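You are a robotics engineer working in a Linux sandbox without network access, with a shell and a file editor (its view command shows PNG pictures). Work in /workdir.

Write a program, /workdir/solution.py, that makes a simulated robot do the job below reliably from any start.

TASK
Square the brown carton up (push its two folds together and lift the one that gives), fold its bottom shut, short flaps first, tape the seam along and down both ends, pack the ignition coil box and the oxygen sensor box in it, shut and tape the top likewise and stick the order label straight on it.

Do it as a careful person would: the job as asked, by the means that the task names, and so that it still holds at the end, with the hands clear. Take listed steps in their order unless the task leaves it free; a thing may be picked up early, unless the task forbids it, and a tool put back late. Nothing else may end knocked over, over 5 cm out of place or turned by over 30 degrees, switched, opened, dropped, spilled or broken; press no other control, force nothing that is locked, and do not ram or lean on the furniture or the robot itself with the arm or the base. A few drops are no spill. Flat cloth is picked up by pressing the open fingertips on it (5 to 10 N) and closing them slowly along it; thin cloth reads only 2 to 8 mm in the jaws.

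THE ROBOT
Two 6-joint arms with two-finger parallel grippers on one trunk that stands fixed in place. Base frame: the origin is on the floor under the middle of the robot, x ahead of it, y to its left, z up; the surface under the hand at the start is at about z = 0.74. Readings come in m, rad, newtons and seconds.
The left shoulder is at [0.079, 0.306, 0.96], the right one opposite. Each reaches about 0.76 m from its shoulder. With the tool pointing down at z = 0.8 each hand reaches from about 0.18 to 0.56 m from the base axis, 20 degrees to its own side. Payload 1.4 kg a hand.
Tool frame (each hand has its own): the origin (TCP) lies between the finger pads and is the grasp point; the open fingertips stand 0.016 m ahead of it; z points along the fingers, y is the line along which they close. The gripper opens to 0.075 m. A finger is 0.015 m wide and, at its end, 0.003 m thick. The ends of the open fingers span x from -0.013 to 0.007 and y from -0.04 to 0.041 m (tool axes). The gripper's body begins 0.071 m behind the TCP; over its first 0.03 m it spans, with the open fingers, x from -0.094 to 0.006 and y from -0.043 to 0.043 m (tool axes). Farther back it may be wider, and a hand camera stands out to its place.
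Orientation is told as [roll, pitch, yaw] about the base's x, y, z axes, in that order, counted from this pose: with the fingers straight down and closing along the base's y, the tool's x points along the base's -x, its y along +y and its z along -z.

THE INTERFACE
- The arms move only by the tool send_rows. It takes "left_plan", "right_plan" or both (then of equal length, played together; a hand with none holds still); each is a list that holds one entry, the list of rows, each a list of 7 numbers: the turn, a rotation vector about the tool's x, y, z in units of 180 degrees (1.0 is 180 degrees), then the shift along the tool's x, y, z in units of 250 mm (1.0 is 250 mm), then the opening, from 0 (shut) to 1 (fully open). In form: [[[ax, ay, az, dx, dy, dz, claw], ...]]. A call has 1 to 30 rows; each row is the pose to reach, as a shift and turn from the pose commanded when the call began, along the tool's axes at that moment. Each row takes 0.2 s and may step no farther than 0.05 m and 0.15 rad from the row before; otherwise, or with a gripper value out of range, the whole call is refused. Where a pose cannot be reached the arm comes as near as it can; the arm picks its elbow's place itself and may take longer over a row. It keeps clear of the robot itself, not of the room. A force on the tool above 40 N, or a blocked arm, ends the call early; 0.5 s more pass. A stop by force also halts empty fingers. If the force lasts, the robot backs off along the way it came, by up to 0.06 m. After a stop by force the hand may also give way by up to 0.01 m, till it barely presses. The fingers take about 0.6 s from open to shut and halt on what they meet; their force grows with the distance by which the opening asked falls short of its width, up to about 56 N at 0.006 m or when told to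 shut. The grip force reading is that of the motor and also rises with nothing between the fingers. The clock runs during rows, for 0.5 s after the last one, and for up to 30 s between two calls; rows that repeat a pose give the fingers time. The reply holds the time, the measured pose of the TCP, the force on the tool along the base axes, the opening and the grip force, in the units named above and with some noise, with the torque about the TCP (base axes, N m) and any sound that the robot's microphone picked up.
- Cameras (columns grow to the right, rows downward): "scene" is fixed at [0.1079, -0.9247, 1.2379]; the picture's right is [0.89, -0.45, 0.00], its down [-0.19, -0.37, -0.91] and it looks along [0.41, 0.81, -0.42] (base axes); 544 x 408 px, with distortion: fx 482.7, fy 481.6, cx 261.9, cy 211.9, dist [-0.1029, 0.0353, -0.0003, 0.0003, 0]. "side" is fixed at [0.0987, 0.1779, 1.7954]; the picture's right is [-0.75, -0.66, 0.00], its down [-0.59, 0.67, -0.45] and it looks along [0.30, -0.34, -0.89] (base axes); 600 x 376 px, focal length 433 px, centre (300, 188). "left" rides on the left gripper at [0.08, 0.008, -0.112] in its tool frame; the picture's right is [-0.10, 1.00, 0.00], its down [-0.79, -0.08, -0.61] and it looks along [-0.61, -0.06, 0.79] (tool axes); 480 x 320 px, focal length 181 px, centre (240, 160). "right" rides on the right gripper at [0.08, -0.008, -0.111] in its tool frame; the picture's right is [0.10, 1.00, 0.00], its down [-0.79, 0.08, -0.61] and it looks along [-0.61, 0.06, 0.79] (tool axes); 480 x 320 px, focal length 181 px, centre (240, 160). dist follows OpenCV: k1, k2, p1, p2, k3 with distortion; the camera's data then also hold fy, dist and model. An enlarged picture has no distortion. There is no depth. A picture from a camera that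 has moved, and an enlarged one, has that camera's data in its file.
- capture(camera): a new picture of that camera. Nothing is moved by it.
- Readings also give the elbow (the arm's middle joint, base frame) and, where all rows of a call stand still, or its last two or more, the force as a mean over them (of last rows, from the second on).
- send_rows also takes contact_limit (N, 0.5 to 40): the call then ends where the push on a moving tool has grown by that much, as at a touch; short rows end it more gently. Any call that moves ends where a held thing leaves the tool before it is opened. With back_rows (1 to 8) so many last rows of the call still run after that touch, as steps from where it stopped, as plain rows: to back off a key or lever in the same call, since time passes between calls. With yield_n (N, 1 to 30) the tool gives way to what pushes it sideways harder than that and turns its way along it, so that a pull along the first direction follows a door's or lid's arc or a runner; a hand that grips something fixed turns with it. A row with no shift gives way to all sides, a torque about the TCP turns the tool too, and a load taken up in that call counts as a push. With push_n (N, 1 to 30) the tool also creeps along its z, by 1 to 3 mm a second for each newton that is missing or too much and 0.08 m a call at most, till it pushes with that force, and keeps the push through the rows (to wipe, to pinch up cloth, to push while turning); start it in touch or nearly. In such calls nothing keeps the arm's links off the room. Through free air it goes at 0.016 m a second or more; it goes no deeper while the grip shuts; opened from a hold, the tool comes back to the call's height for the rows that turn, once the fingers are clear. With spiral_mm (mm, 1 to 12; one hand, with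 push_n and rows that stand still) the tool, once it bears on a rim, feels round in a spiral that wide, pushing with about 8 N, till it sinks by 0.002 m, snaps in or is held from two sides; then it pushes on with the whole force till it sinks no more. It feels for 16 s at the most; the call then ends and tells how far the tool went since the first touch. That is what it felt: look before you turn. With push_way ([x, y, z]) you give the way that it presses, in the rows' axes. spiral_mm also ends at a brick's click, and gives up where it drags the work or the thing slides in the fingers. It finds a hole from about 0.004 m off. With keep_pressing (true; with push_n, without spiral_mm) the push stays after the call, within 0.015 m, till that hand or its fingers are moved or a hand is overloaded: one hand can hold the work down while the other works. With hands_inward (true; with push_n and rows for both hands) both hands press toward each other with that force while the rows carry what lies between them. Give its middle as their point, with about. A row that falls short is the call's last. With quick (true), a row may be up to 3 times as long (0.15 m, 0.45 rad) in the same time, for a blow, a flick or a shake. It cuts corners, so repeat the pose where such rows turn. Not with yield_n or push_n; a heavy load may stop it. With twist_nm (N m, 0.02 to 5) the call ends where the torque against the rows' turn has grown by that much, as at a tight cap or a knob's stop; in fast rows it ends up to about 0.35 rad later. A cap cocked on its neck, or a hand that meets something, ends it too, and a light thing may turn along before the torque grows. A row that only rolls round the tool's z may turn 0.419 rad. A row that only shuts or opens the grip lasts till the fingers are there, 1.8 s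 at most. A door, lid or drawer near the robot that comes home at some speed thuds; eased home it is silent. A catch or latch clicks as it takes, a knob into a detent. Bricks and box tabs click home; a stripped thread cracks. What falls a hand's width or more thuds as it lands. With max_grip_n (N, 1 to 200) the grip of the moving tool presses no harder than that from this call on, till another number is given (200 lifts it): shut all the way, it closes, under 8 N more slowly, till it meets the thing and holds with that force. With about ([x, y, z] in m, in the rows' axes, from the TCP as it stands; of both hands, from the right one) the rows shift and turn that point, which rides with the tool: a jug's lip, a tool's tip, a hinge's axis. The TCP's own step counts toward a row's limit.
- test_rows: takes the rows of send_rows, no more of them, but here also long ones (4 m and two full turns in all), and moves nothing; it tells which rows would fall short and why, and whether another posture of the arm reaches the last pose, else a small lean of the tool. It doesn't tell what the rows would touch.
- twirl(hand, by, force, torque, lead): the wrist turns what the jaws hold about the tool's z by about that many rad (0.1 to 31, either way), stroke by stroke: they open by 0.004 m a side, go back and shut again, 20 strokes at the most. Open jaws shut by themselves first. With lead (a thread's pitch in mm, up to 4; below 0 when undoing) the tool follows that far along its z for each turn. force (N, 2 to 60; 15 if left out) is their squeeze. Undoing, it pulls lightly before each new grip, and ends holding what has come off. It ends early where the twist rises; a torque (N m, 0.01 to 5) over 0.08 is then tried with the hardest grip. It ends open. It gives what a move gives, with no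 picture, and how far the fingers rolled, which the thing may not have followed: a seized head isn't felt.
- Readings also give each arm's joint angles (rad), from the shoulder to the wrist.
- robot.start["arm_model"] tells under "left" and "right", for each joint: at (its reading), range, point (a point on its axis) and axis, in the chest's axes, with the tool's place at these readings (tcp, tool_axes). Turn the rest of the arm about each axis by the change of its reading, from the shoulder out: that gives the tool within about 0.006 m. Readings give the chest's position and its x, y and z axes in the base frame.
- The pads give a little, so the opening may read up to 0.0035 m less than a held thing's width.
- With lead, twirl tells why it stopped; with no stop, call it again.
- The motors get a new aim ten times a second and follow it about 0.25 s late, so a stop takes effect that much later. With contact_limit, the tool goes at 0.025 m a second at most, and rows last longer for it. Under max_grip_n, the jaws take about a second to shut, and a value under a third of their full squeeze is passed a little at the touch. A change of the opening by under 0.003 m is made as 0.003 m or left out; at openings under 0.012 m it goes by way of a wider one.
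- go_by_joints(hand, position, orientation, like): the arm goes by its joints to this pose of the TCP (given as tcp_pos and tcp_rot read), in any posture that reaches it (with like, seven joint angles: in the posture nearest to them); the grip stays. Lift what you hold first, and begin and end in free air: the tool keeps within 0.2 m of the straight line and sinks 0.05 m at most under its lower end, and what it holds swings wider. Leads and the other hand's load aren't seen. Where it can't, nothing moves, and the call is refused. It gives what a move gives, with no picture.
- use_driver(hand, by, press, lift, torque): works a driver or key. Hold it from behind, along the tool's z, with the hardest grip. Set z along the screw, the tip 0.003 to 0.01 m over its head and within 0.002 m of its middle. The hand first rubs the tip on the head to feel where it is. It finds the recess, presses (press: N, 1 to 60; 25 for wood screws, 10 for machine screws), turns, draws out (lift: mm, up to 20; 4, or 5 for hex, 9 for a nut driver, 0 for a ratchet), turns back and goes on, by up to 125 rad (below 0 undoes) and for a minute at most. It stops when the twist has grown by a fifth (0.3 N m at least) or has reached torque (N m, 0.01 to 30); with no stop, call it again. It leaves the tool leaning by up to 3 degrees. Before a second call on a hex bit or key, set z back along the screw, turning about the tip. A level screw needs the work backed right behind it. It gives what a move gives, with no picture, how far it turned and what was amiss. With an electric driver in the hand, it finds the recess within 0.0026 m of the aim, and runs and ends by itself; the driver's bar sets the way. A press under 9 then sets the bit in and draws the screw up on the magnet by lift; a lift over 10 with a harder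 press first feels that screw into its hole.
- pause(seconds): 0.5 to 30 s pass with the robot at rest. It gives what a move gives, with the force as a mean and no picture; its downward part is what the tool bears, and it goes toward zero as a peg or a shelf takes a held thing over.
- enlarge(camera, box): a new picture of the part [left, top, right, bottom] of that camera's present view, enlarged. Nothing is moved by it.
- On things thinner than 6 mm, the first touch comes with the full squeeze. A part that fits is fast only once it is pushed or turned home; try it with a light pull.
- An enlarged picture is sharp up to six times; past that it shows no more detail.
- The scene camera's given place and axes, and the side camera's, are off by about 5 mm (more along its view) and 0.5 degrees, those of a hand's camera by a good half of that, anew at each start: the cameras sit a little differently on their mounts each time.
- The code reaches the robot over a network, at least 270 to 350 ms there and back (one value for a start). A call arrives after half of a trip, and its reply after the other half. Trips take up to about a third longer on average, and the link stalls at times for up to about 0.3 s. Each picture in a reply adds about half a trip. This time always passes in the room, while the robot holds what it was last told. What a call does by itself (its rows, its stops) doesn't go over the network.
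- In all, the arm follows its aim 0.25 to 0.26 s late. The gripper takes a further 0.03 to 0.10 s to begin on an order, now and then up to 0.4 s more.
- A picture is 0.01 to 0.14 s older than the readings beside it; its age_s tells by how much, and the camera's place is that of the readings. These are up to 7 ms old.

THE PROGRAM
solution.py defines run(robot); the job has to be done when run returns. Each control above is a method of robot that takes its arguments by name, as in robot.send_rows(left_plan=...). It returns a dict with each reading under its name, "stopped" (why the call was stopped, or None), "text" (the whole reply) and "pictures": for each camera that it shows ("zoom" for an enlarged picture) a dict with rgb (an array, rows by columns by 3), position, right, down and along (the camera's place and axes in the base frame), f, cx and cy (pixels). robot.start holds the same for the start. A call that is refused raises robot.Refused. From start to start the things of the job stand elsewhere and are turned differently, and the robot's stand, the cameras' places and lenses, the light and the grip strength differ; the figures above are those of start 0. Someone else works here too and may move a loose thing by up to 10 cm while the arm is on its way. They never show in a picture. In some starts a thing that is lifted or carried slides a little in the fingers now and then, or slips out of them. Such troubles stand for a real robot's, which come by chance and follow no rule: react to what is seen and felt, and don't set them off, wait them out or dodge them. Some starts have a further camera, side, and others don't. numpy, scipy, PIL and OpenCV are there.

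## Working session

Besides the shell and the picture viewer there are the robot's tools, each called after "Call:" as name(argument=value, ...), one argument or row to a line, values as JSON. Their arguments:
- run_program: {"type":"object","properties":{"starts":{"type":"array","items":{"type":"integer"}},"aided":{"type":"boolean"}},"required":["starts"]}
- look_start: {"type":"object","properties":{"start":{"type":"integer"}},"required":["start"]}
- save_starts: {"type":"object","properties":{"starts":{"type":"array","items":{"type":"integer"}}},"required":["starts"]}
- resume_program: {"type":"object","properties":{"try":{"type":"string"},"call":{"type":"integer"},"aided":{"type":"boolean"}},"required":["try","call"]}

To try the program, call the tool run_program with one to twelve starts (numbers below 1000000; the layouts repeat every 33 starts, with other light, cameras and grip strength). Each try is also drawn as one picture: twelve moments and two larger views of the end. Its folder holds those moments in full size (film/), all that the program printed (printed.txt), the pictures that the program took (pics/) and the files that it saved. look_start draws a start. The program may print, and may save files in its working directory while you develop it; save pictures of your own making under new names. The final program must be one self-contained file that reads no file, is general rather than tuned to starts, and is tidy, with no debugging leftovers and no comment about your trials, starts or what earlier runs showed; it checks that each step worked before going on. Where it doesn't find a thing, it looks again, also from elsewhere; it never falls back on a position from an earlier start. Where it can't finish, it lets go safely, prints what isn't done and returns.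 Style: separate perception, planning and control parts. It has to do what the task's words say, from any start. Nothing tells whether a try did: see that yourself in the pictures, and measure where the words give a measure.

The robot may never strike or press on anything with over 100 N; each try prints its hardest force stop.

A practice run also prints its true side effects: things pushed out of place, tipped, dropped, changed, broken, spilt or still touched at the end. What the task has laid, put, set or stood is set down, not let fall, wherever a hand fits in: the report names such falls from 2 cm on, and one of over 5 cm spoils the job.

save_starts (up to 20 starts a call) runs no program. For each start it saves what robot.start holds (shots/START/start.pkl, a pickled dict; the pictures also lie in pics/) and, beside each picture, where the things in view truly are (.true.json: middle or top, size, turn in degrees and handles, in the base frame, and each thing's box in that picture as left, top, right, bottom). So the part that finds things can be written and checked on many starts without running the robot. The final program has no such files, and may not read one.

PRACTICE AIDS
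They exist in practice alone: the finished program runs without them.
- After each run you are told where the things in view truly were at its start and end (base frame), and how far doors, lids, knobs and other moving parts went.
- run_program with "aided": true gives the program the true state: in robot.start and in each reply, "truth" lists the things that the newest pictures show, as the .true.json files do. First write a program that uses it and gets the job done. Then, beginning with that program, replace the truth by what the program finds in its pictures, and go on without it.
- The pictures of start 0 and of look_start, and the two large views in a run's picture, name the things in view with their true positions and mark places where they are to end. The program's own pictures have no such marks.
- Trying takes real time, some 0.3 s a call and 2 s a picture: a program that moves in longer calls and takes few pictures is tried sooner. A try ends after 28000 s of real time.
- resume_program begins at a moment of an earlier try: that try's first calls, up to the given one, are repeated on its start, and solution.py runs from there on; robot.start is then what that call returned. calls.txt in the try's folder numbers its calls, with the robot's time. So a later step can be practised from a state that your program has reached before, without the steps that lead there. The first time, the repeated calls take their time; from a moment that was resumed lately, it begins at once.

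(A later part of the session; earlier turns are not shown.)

```bash
cd /workdir && grep -H "DROPPED GUN" runs/068_start*/log.txt | cut -c1-140; cat tools/drygun.py; cat tools/lib.py; cat tools/ed.py; cat tools/batch.sh tools/build.sh; cat tools/dry.py
```

```text
runs/068_start0/log.txt:   DROPPED GUN [437 -643 789] 80.0 90 [421 -735 772] 0.0
runs/068_start1/log.txt:   DROPPED GUN [521 -574 767] 135.0 175 [574 -653 761] 0.0
runs/068_start10/log.txt:   DROPPED GUN [535 -646 769] 66.0 0 [513 -738 769] 0.0
runs/068_start10/log.txt:   DROPPED GUN [619 -469 789] 119.0 90 [664 -550 772] 0.0
runs/068_start13/log.txt:   DROPPED GUN [515 -550 769] 77.0 0 [510 -645 769] 0.0
runs/068_start13/log.txt:   DROPPED GUN [606 -660 769] 97.0 0 [634 -751 769] 0.0
runs/068_start13/log.txt:   DROPPED GUN [457 -607 769] 45.0 0 [403 -686 769] 0.0
runs/068_start13/log.txt:   DROPPED GUN [651 -561 789] 109.0 90 [681 -650 772] 0.0
runs/068_start21/log.txt:   DROPPED GUN [472 -602 769] 29.0 0 [399 -662 769] 0.0
runs/068_start21/log.txt:   DROPPED GUN [567 -666 789] 90.0 90 [566 -760 772] 0.0
runs/068_start25/log.txt:   DROPPED GUN [509 -628 769] 42.0 0 [451 -703 769] 0.0
runs/068_start25/log.txt:   DROPPED GUN [419 -622 799] 34.0 1 [351 -689 798] 9.200000000000045
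runs/068_start27/log.txt:   DROPPED GUN [433 -702 784] 88.0 90 [431 -792 755] 0.0
runs/068_start31/log.txt:   DROPPED GUN [599 -630 789] 97.0 90 [610 -723 772] 0.0
runs/068_start5/log.txt:   DROPPED GUN [579 -604 769] 65.0 0 [556 -697 769] 0.0
runs/068_start5/log.txt:   DROPPED GUN [501 -578 767] 155.0 176 [579 -633 761] 0.0
import sys; seeds=sys.argv[1:]; sys.argv=sys.argv[:1]; __name__='x'
exec(open('/workdir/tools/dry.py').read())
for seed in range(int(seeds[0]),int(seeds[1])):
    rng=np.random.default_rng(seed); n=seed%33; m,job=make(n); g=job.gun
    job.on_table=[t for t in job.on_table if t not in job.items]
    job.carton.stance=1; job.carton.state=vec(job.spot[0],-.105,rad(52),1.57,.8,1.57,.8,1.57)
    while True:
        g.state=vec(rng.uniform(.38,.7),rng.uniform(-.72,-.15),rng.uniform(-3.14,3.14),math.pi*(seed%4==0))
        if all((b.distance(apply(g.frame,g.balls[:,:3]))-g.balls[:,3]).min()>0 for b in job.blocks(g)): break
    s='%d %s %s '%(seed,mm(g.state[:2]),dg(g.state[2:])); STAT.clear(); t0=time.time()
    try: job.turn_gun_over(); job.gun_ready(g.frame,.03) or job.park_gun()
    except Setback as e: s+='FAIL %s %s'%(e,[(x.name,x.lineno) for x in traceback.extract_tb(e.__traceback__)][1:4])
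    print(s,getattr(m,'hops',''),m.calls,bad(STAT),'%.0fs'%(time.time()-t0),flush=True)
import sys,time,os; sys.path.insert(0,'/workdir/tools')
from util import *
for _f in sorted(glob.glob('/workdir/src/*.py'))+['/workdir/exp/dev.py']: exec(compile(open(_f).read(),_f,'exec'))
print=log=_print
_s=start(5); K={h:Kinematics(_s['arm_model'][h],np.array(_s['chest position'])) for h in('left','right')}
def sub(p,a,b,n=1):
    p='/workdir/'+p; s=open(p).read(); assert s.count(a)>=1,(p,a); open(p,'w').write(s.replace(a,b) if n==0 else s.replace(a,b,n))
def between(p,a,b,new):
    p='/workdir/'+p; s=open(p).read(); i=s.index(a); j=s.index(b,i) if b else len(s); open(p,'w').write(s[:i]+new+s[j:])
G,T,V,P,S,C,J=['src/%s.py'%n for n in 'a_geom b_things c_vision d_plan d_strokes e_control f_job'.split()]
#!/bin/bash
cd /workdir; tools/build.sh 'RETRY=True; cv2.setNumThreads(1); LIMIT=3600' $1; sed -i 's/self.patience = \[\], 24/self.patience = [], 7/' solution.py; grep -c "patience = \[\], 7" solution.py; python3 -m pyflakes solution.py 2>/dev/null | grep -v "imported but\|redefinition" | head; date
#!/bin/bash
# build.sh 'python config lines' [exp file]
cd /workdir; (cat src/*.py exp/dev.py; [ -n "$2" ] && cat exp/$2.py; echo "$1") > solution.py; python3 -m py_compile solution.py
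"""kinematic dry run of the job on the saved layouts: dry.py [-v] [-from k] STARTS"""
exec(open('/workdir/tools/lib.py').read())
import traceback
LAY=pickle.load(open('/workdir/tools/layouts.pkl','rb'))
LAY[0]['things']['tape gun']=vec(.587,-.612,0); LAY[15]['things']['tape gun']=vec(.533,-.565,-.1)
class Mock:
    class Refused(Exception): pass
    def __init__(s,n):
        s.start=start(n); s.t=0; s.calls=0
        s.T={h:pose(from_rpy(s.start[h+'_tcp_rot']),s.start[h+'_tcp_pos']) for h in K}
    def rep(s):
        s.calls+=1; r=dict(stopped=None,text='')
        for h in s.job.rig.hands:
            T=h.kin.fk(h.wanted); r[h.side+'_tcp_pos']=T[:3,3]; r[h.side+'_tcp_rot']=to_rpy(T[:3,:3]); r[h.side+'_gripper_width']=max(s.w.get(h.side,.075),s.held)
        return r
    w={}; held=.003
    def send_rows(s,**k):
        for h in K:
            if h+'_plan' in k:
                rows=k[h+'_plan'][0]; T0=s.T[h]; assert len(rows)<=30
                for r in rows:
                    T=T0@pose(from_rotvec(np.array(r[:3])*np.pi),np.array(r[3:6])*.25); d,a=gap(T,s.T[h]); assert d<=0.05 and a<=0.15,(d,a); s.T[h]=T; s.w[h]=r[6]*.075
        s.t+=.2*len(rows)+.9; return s.rep()
    def go_by_joints(s,**k): return s.rep()
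    def pause(s,seconds): s.t+=seconds; return s.rep()
STAT={}
def note(k,v): STAT[k]=min(STAT.get(k,9),v)
_play=Rig.play
def play(self,plans,**o):
    job=self.robot.job; n=len(next(iter(plans.values()))); B={}; mine={}
    for h in self.hands:
        Q=np.array([h.kin.ik(a.T)[0] for a in plans.get(h,[h.aim]*n)]); B[h]=arm_balls(h.kin,Q,h.balls())
        if h in plans:
            c=h.side[0]; M=[h.posture(a) for a in plans[h]]; mine['m'+c]=min(m[2].min() for m in M)
            bl=job.blocks(job.carton,*([TAKING] if TAKING else []))
            if bl: mine['obst'+c]=min((b.distance(B[h][0])-B[h][1]).min() for b in bl)
            mine['body'+c]=clearance(h.kin,np.array([m[1] for m in M]),hand_balls(h.width),[],floor=0).min()
            mine['cam'+c]=(B[h][0][:,[*range(8),31,32,35],2]-B[h][1][[*range(8),31,32,35]]).min()-TABLE
            if sys._getframe(1).f_code.co_name=='travel' and job.on_table and n>8: mine['cart'+c]=(job.carton.blocks()[0].distance(B[h][0])-B[h][1])[2:-4].min()
    (P,a),(S,b)=B.values(); mine['arms']=(np.linalg.norm(P[:,:,None]-S[:,None],axis=3)-a[:,None]-b).min()
    for k,v in mine.items(): note(k,v)
    if VERB and bad(mine):
        f=[x for x in traceback.extract_stack() if 'f_job' in x.filename and x.name not in('go','travel')][-1]; print('       line',f.lineno,f.line[:70],bad(mine))
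    return _play(self,plans,**o)
Rig.play=play
def bad(d): return ' '.join('%s=%.3f'%(k,v) for k,v in d.items() if v<(.012 if k[0]=='m' else .008))
TAKING=None
for nm in ('take','put','seize'):
    def wrapf(f,nm=nm):
        def g(self,hand,*a):
            global TAKING; old=TAKING; TAKING=a[0] if nm!='put' else hand.load; self.rig.robot.held=TAKING.width
            try: return f(self,hand,*a)
            finally: TAKING=old; self.rig.robot.held=.003
        return g
    setattr(Job,nm,wrapf(getattr(Job,nm)))
def see(self,*a,**k): self.rig.robot.looks+=1
Job.see=see
if os.path.exists('/workdir/tools/dry_extra.py'): exec(open('/workdir/tools/dry_extra.py').read())
def make(n):
    m=Mock(n); m.looks=0; job=m.job=Job(m)
    job.on_table=[job.carton,*job.items,job.feeder,job.gun,job.leaflet]
    for t,k in zip(job.on_table,('carton','coil','sensor','label feeder','tape gun','leaflet')): t.state=np.r_[LAY[n]['things'][k],t.state[len(LAY[n]['things'][k]):]]
    job.edge=LAY[n]['edge']; job.choose_spot()
    for h in job.rig.hands: job.watch(h)
    return m,job
args=sys.argv[1:]; VERB='-v' in args; args=[a for a in args if a!='-v']; upto=99
if args and args[0]=='-to': upto=int(args[1]); args=args[2:]
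if __name__=='__main__':
  for n in map(int,args):
    t0=time.time(); m,job=make(n); out=[]
    for i,(name,f,*a) in list(enumerate(job.steps()))[1:upto+1]:
        STAT.clear(); t1=time.time()
        try:
            for k in range(3):
                try: f(*a); break
                except Setback as e:
                    if 'lay where' not in str(e) or k==2: raise
                    out.append('HOOK '+str(e)[4:12])
        except Setback as e:
            x=[x for x in traceback.extract_tb(e.__traceback__) if 'f_job' in x.filename and x.name not in('go','travel')][-1]
            out.append('%d %s FAIL %s line %d'%(i,f.__name__,e,x.lineno)); break
        if f.__name__=='lay_label' and STAT['obstl']>-.002: del STAT['obstl']
        if bad(STAT) or time.time()-t1>8: out.append('%d %s %s (%.0fs)'%(i,f.__name__,bad(STAT),time.time()-t1))
    print(n,round(job.spot[0],3),getattr(m,'hops',''),'%d calls %d looks %.0f s cpu %.0f |'%(m.calls,m.looks,m.t,time.time()-t0),' | '.join(out),flush=True)
```

```bash
cd /workdir; ls runs/068_start14 | head -30; cat runs/068_start14/printed.txt | head; ls runs/068_start14/*.txt runs/068_start14/*.json 2>/dev/null
```

```text
calls.txt
film
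film.png
log.txt
m001.jpg
m001.pkl
m002.jpg
m002.pkl
m003.jpg
m003.pkl
m004.jpg
m004.pkl
m005.jpg
m005.pkl
m006.jpg
m006.pkl
m007.jpg
m007.pkl
m008.jpg
m008.pkl
m009.jpg
m009.pkl
m010.jpg
m010.pkl
m011.jpg
m011.pkl
m012.jpg
m012.pkl
m013.jpg
m013.pkl
runs/068_start14/calls.txt
runs/068_start14/log.txt
runs/068_start14/printed.txt
```

```bash
cd /workdir && grep -H "^PRINT" runs/06[4-8]_start*/log.txt | grep -i "left the\|slid\|leaves\|lost\|slip" | cut -c1-260; echo; grep -H " gun \[" runs/06[4-7]_start*/log.txt | grep -v " t0 \| t1 " | cut -c1-200 | head -20
```

```text
runs/067_start16/log.txt:PRINT Trying to make room: stopped in row 3 (left hand): the held thing left the tool; the commanded pose is now the measured one [('make_room', 1781), ('carry', 1725), ('take', 1701), ('go', 1560)]
runs/067_start23/log.txt:PRINT Trying to make room: stopped in row 13 (left hand): the held thing left the tool; the commanded pose is now the measured one [('make_room', 1781), ('carry', 1726), ('put', 1709), ('travel', 1566)]
runs/067_start23/log.txt:PRINT Trying to tape the bottom: stopped in row 5 (right hand): the held thing left the tool; the commanded pose is now the measured one [('tape', 1948), ('take', 1701), ('go', 1560), ('move', 1508)]
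runs/067_start23/log.txt:PRINT Trying to pack the first box: stopped in row 22 (left hand): the held thing left the tool; the commanded pose is now the measured one [('pack', 2027), ('carry', 1726), ('put', 1709), ('travel', 1566)]
runs/067_start23/log.txt:PRINT Trying to put the gun back: stopped in row 5 (right hand): the held thing left the tool; the commanded pose is now the measured one [('return_gun', 1765), ('carry', 1726), ('put', 1709), ('travel', 1566)]
runs/067_start3/log.txt:PRINT Trying to tape the bottom: stopped in row 16 (right hand): the held thing left the tool; the commanded pose is now the measured one [('tape', 1949), ('travel', 1566), ('travel', 1524), ('play', 2189)]
runs/067_start30/log.txt:PRINT Trying to pack the second box: stopped in row 4 (left hand): the held thing left the tool; the commanded pose is now the measured one [('pack', 2027), ('carry', 1726), ('put', 1709), ('travel', 1566)]
runs/067_start30/log.txt:PRINT Trying to tape the top: stopped in row 5 (right hand): the held thing left the tool; the commanded pose is now the measured one [('tape', 1949), ('travel', 1566), ('travel', 1524), ('play', 2189)]
runs/067_start30/log.txt:PRINT Trying to put the gun back: stopped in row 5 (right hand): the held thing left the tool; the commanded pose is now the measured one [('return_gun', 1765), ('carry', 1725), ('take', 1701), ('go', 1560)]
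runs/067_start9/log.txt:PRINT Trying to pack the second box: stopped in row 5 (left hand): the held thing left the tool; the commanded pose is now the measured one [('pack', 2027), ('carry', 1726), ('put', 1709), ('travel', 1566)]
runs/067_start9/log.txt:PRINT Trying to tape the top: stopped in row 8 (right hand): the held thing left the tool; the commanded pose is now the measured one [('tape', 1949), ('travel', 1566), ('travel', 1524), ('play', 2189)]
runs/068_start13/log.txt:PRINT test stopped in row 15 (right hand): the held thing left the tool; the commanded pose is now the measured one
runs/068_start5/log.txt:PRINT Trying to tape: stopped in row 10 (right hand): the held thing left the tool; the commanded pose is now the measured one [('tape', 2011), ('travel', 1600), ('travel', 1558), ('play', 2251)]

runs/067_start3/log.txt:  m16 ok gun [476 -615] [25.0] | sc9/9 ri63/65 le15/16 si38/40 sc9/9 ri38/39 le21/23 si37/39 x5
runs/067_start3/log.txt:  m37 NO gun [473 -617] [25.1] | sc0/9 ri0/67 le0/17 si0/42 sc0/9 ri0/51 le0/25 si0/43 x1
runs/067_start3/log.txt:  m38 ok gun [609 -499] [47.6] | sc24/29 ri35/55 le7/19 si34/48 sc24/29 ri36/56 le5/19 si34/48 x1 > sc25/30 ri35/55 si34/48 sc25/30 ri36/56 si34/48 x1
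runs/067_start3/log.txt:  m45 ok gun [611 -501] [52.4] | sc23/27 ri35/58 le7/19 si34/48 sc23/27 ri36/56 le5/20 si34/48 x1 > sc23/27 ri35/58 si34/48 sc23/27 ri35/54 si34/48 x1
runs/067_start3/log.txt:  m52 ok gun [613 -500] [54.6] | sc24/28 ri35/58 le4/18 si33/45 sc24/28 ri39/63 le6/20 si33/45 x3 > sc24/28 ri35/58 si33/45 sc24/28 ri39/63 si33/45 x3
runs/067_start3/log.txt:  m59 ok gun [612 -500] [53.1] | sc23/27 ri35/58 le4/17 si34/47 sc23/27 ri35/58 le0/13 si34/47 x2 > sc23/27 ri35/58 si34/47 sc23/27 ri40/63 si34/47 x3
runs/067_start30/log.txt:  m73 ok gun [491 -612] [16.7] | le17/18 sc22/22 x0
```

```bash
cd /workdir && awk '/TEST FLIP/,0' runs/068_start14/log.txt | grep -v "look_round\|watch\|GUN" | cut -c1-170 | sed -n 14,62p
```

```text
    . 402 c159 extra:2307 |r [345 -456 872] e[5 -1 2] F[2 -1 -2] w22.0 C[375 -165 866] -38 t90 lw=89 fb=40 rb=87 bb=46 lb=87
    . 405 c160 extra:2307 |r [323 -446 768] e[7 -4 15] F[-2 -0 9] w22.0 C[375 -165 866] -38 t90 lw=89 fb=40 rb=87 bb=46 lb=87
    . 407 c161 release:1738 |r [323 -447 769] e[6 -4 16] F[0 -0 -0] w74.5 C[375 -165 866] -38 t90 lw=89 fb=40 rb=87 bb=46 lb=87
    . 409 c162 leave:1750 |r [316 -443 831] e[-0 -1 -2] F[-2 0 -1] w74.5 C[375 -165 866] -38 t90 lw=89 fb=40 rb=87 bb=46 lb=87
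  m27 NO gun [492 -611] [25.1 0.0] | sc8/77 si0/50 x2
  m28 NO gun [414 -531] [-60.0 0.0] | sc44/86 si7/23 x2
  m29 NO gun [437 -498] [-30.0 180.0] | sc50/88 si7/26 x3
PRINT test the tape gun is not to be seen
  m30 ok carton [420 -103] [52.3 89.0 40.1 89.8 46.3 84.9] E[-3 2 -1] 0 t90 lw=89 fb=40 rb=87 bb=46 lb=87 | sc90/92 ri34/34 le48/55 si125/168 sc90/92 ri76/76 le73/75 si11
  m31 ok coil [431 172] [11.4] E[-4 1] 0 t0 | sc4/26 ri0/4 le22/29 si30/39 sc4/26 ri0/16 le0/0 si13/14 x1 > le22/29 si30/39 le0/0 si13/14 x1
  m32 ok sensor [600 107] [28.5] E[-5 3] 1 t0 | sc0/16 ri0/12 le14/18 si37/37 sc0/16 ri0/11 le15/19 si37/37 x2 > le14/18 si37/37 le15/19 si37/37 x0
  m33 ok label [601 231] [-0.0] E[-5 2] -0 t0 | sc0/19 ri0/9 le19/19 si37/39 sc0/19 ri0/12 le19/19 si36/39 x3 > le19/19 si37/39 le19/19 si36/39 x1
  m34 NO gun [492 -611] [25.1 0.0] E[62 -101] 55 t174 | sc7/73 ri0/60 le2/17 si0/60 sc8/73 ri0/46 le3/26 si0/52 x0
  m35 NO gun [424 -520] [-60.0 0.0] E[-6 -10] -30 t174 | sc38/86 ri23/65 le10/20 si22/60 sc39/86 ri7/28 le16/26 si17/56 x3
  m36 ok gun [442 -472] [-34.0 180.0] E[12 38] -4 t174 | sc52/87 ri34/63 le15/19 si32/57 sc46/87 ri9/31 le22/26 si28/53 x14 > le18/20 le23/27 x1
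  m37 ok leaflet [775 -157] [-0.4] | sc115/115 ri50/51 le40/46 si70/85 sc115/115 ri43/47 le54/59 si70/85 x2
    . 455 c179 seize:1722 |r [389 -457 845] e[3 0 2] F[0 -1 -0] w74.5 C[375 -165 866] -38 t90 lw=89 fb=40 rb=87 bb=46 lb=87
  m38 NO gun [442 -472] [-34.0 180.0] E[11 31] -3 t176 | ri42/79 sc56/83 x10
  m39 NO gun [448 -479] [-30.0 180.0] E[17 24] 1 t176 | ri42/79 sc56/83 x10
  m40 NO gun [432 -509] [-60.0 0.0] E[1 -6] -29 t176 | ri15/83 sc41/85 x1
PRINT Trying to tape: the tape gun is not to be seen [('tape', 2004), ('turn_gun_over', 1808), ('park_gun', 1801), ('carry', 1759)]
    . 459 c182 let_go:1673 |r [387 -457 845] e[-2 0 0] F[-2 0 -0] w74.5 C[375 -165 866] -38 t90 lw=89 fb=40 rb=87 bb=46 lb=87
    . 460 c183 let_go:1674 |r [387 -457 845] e[-2 0 0] F[-1 0 1] w74.5 C[375 -165 866] -38 t90 lw=89 fb=40 rb=87 bb=46 lb=87
    . 463 c184 let_go:1675 |r [379 -451 914] e[-1 0 -5] F[-1 0 -0] w74.5 C[375 -165 866] -38 t90 lw=89 fb=40 rb=87 bb=46 lb=87
  m41 ok carton [420 -103] [52.3 88.9 40.0 89.9 46.3 85.0] E[-3 2 -1] 0 t90 lw=89 fb=40 rb=87 bb=46 lb=87 | sc90/92 ri34/34 le49/59 si125/168 sc90/92 ri69/69 le74/76 si11
  m42 ok coil [431 172] [11.3] E[-4 1] 0 t0 | sc4/26 ri0/4 le24/29 si30/39 sc4/26 ri0/16 le0/0 si13/14 x1 > le23/28 si30/39 le0/0 si13/14 x0
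  m43 ok sensor [601 107] [28.5] E[-4 3] 1 t0 | sc0/16 ri0/12 le14/18 si37/37 sc0/16 ri0/11 le15/19 si37/37 x1 > le14/18 si37/37 le15/19 si37/37 x0
  m44 ok label [601 231] [0.0] E[-5 2] 0 t0 | sc0/19 ri0/9 le19/19 si37/39 sc0/19 ri0/12 le16/16 si36/39 x2 > le19/19 si36/39 le16/16 si36/39 x1
  m45 ok gun [452 -460] [-30.4 180.0] E[18 33] 2 t175 | sc51/81 ri36/63 le15/21 si36/64 sc51/81 ri9/36 le22/25 si37/65 x15 > sc54/76 ri36/64 le15/20 sc51/76 le21/27 x17
  m46 ok leaflet [775 -158] [-0.4] | sc115/115 ri46/51 le40/46 si70/85 sc115/115 ri42/46 le54/59 si70/85 x1
    . 500 c199 seize:1722 |r [396 -453 844] e[0 -3 1] F[0 0 1] w74.5 C[375 -165 866] -38 t90 lw=89 fb=40 rb=87 bb=46 lb=87
  m47 NO gun [452 -460] [-30.4 180.0] E[16 26] 3 t175 | ri51/92 sc54/80 x8
  m48 NO gun [448 -459] [-30.0 180.0] E[12 27] 3 t175 | ri51/92 sc54/80 x8
  m49 NO gun [432 -501] [-60.0 0.0] E[-4 -15] -27 t175 | ri22/92 sc39/80 x0
PRINT Trying to tape: the tape gun is not to be seen [('tape', 2004), ('turn_gun_over', 1808), ('park_gun', 1801), ('carry', 1759)]
    . 504 c202 let_go:1673 |r [395 -452 841] e[-1 0 -2] F[-0 0 -0] w74.5 C[375 -165 866] -38 t90 lw=89 fb=40 rb=87 bb=46 lb=87
    . 506 c203 let_go:1674 |r [395 -452 841] e[-1 0 -2] F[-1 1 0] w74.5 C[375 -165 866] -38 t90 lw=89 fb=40 rb=87 bb=46 lb=87
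    . 508 c204 let_go:1675 |r [386 -445 915] e[-1 3 -3] F[-0 0 -1] w74.5 C[375 -165 866] -38 t90 lw=89 fb=40 rb=87 bb=46 lb=87
  m50 ok carton [420 -103] [52.3 88.9 39.9 89.3 46.2 84.9] E[-3 2 -1] 0 t90 lw=89 fb=40 rb=87 bb=46 lb=87 | sc90/92 ri34/34 le46/58 si126/169 sc88/92 ri51/51 le72/76 si11
  m51 ok coil [431 172] [11.4] E[-4 1] 0 t0 | sc4/26 ri0/4 le23/28 si30/39 sc5/26 ri1/16 le0/0 si13/14 x1 > le21/28 si30/39 le0/0 si13/14 x0
  m52 ok sensor [601 106] [28.5] E[-4 2] 1 t0 | sc0/16 ri0/12 le14/18 si37/37 sc0/16 ri0/12 le15/19 si37/37 x1 > le14/18 si37/37 le15/19 si37/37 x0
  m53 ok label [601 231] [0.0] E[-5 2] 0 t0 | sc0/19 ri0/9 le19/19 si37/39 sc0/19 ri0/12 le19/19 si37/39 x3 > le19/19 si36/39 le19/19 si36/39 x1
  m54 ok gun [458 -447] [-33.9 180.0] E[21 31] 1 t176 | sc46/79 ri35/62 le16/22 si44/71 sc54/79 ri17/46 le23/27 si44/72 x18 > sc49/78 ri35/62 le16/22 si44/71 sc54/78 le23
  m55 ok leaflet [775 -158] [-0.5] | sc115/115 ri49/51 le41/47 si71/85 sc115/115 ri49/53 le54/59 si70/85 x1
    . 545 c219 seize:1722 |r [402 -438 844] e[0 -5 1] F[-0 -0 1] w74.5 C[375 -165 866] -38 t90 lw=89 fb=40 rb=87 bb=46 lb=87
  m56 NO gun [458 -447] [-33.9 180.0] E[18 23] 2 t175 | ri53/100 sc51/78 x7
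  m57 NO gun [451 -461] [-45.0 180.0] E[11 9] -9 t175 | ri49/99 sc51/78 x7
  m58 NO gun [435 -479] [-60.0 0.0] E[-5 -9] -24 t175 | ri19/89 sc40/79 x2
PRINT Trying to tape: the tape gun is not to be seen [('tape', 2004), ('turn_gun_over', 1808), ('park_gun', 1801), ('carry', 1759)]
```

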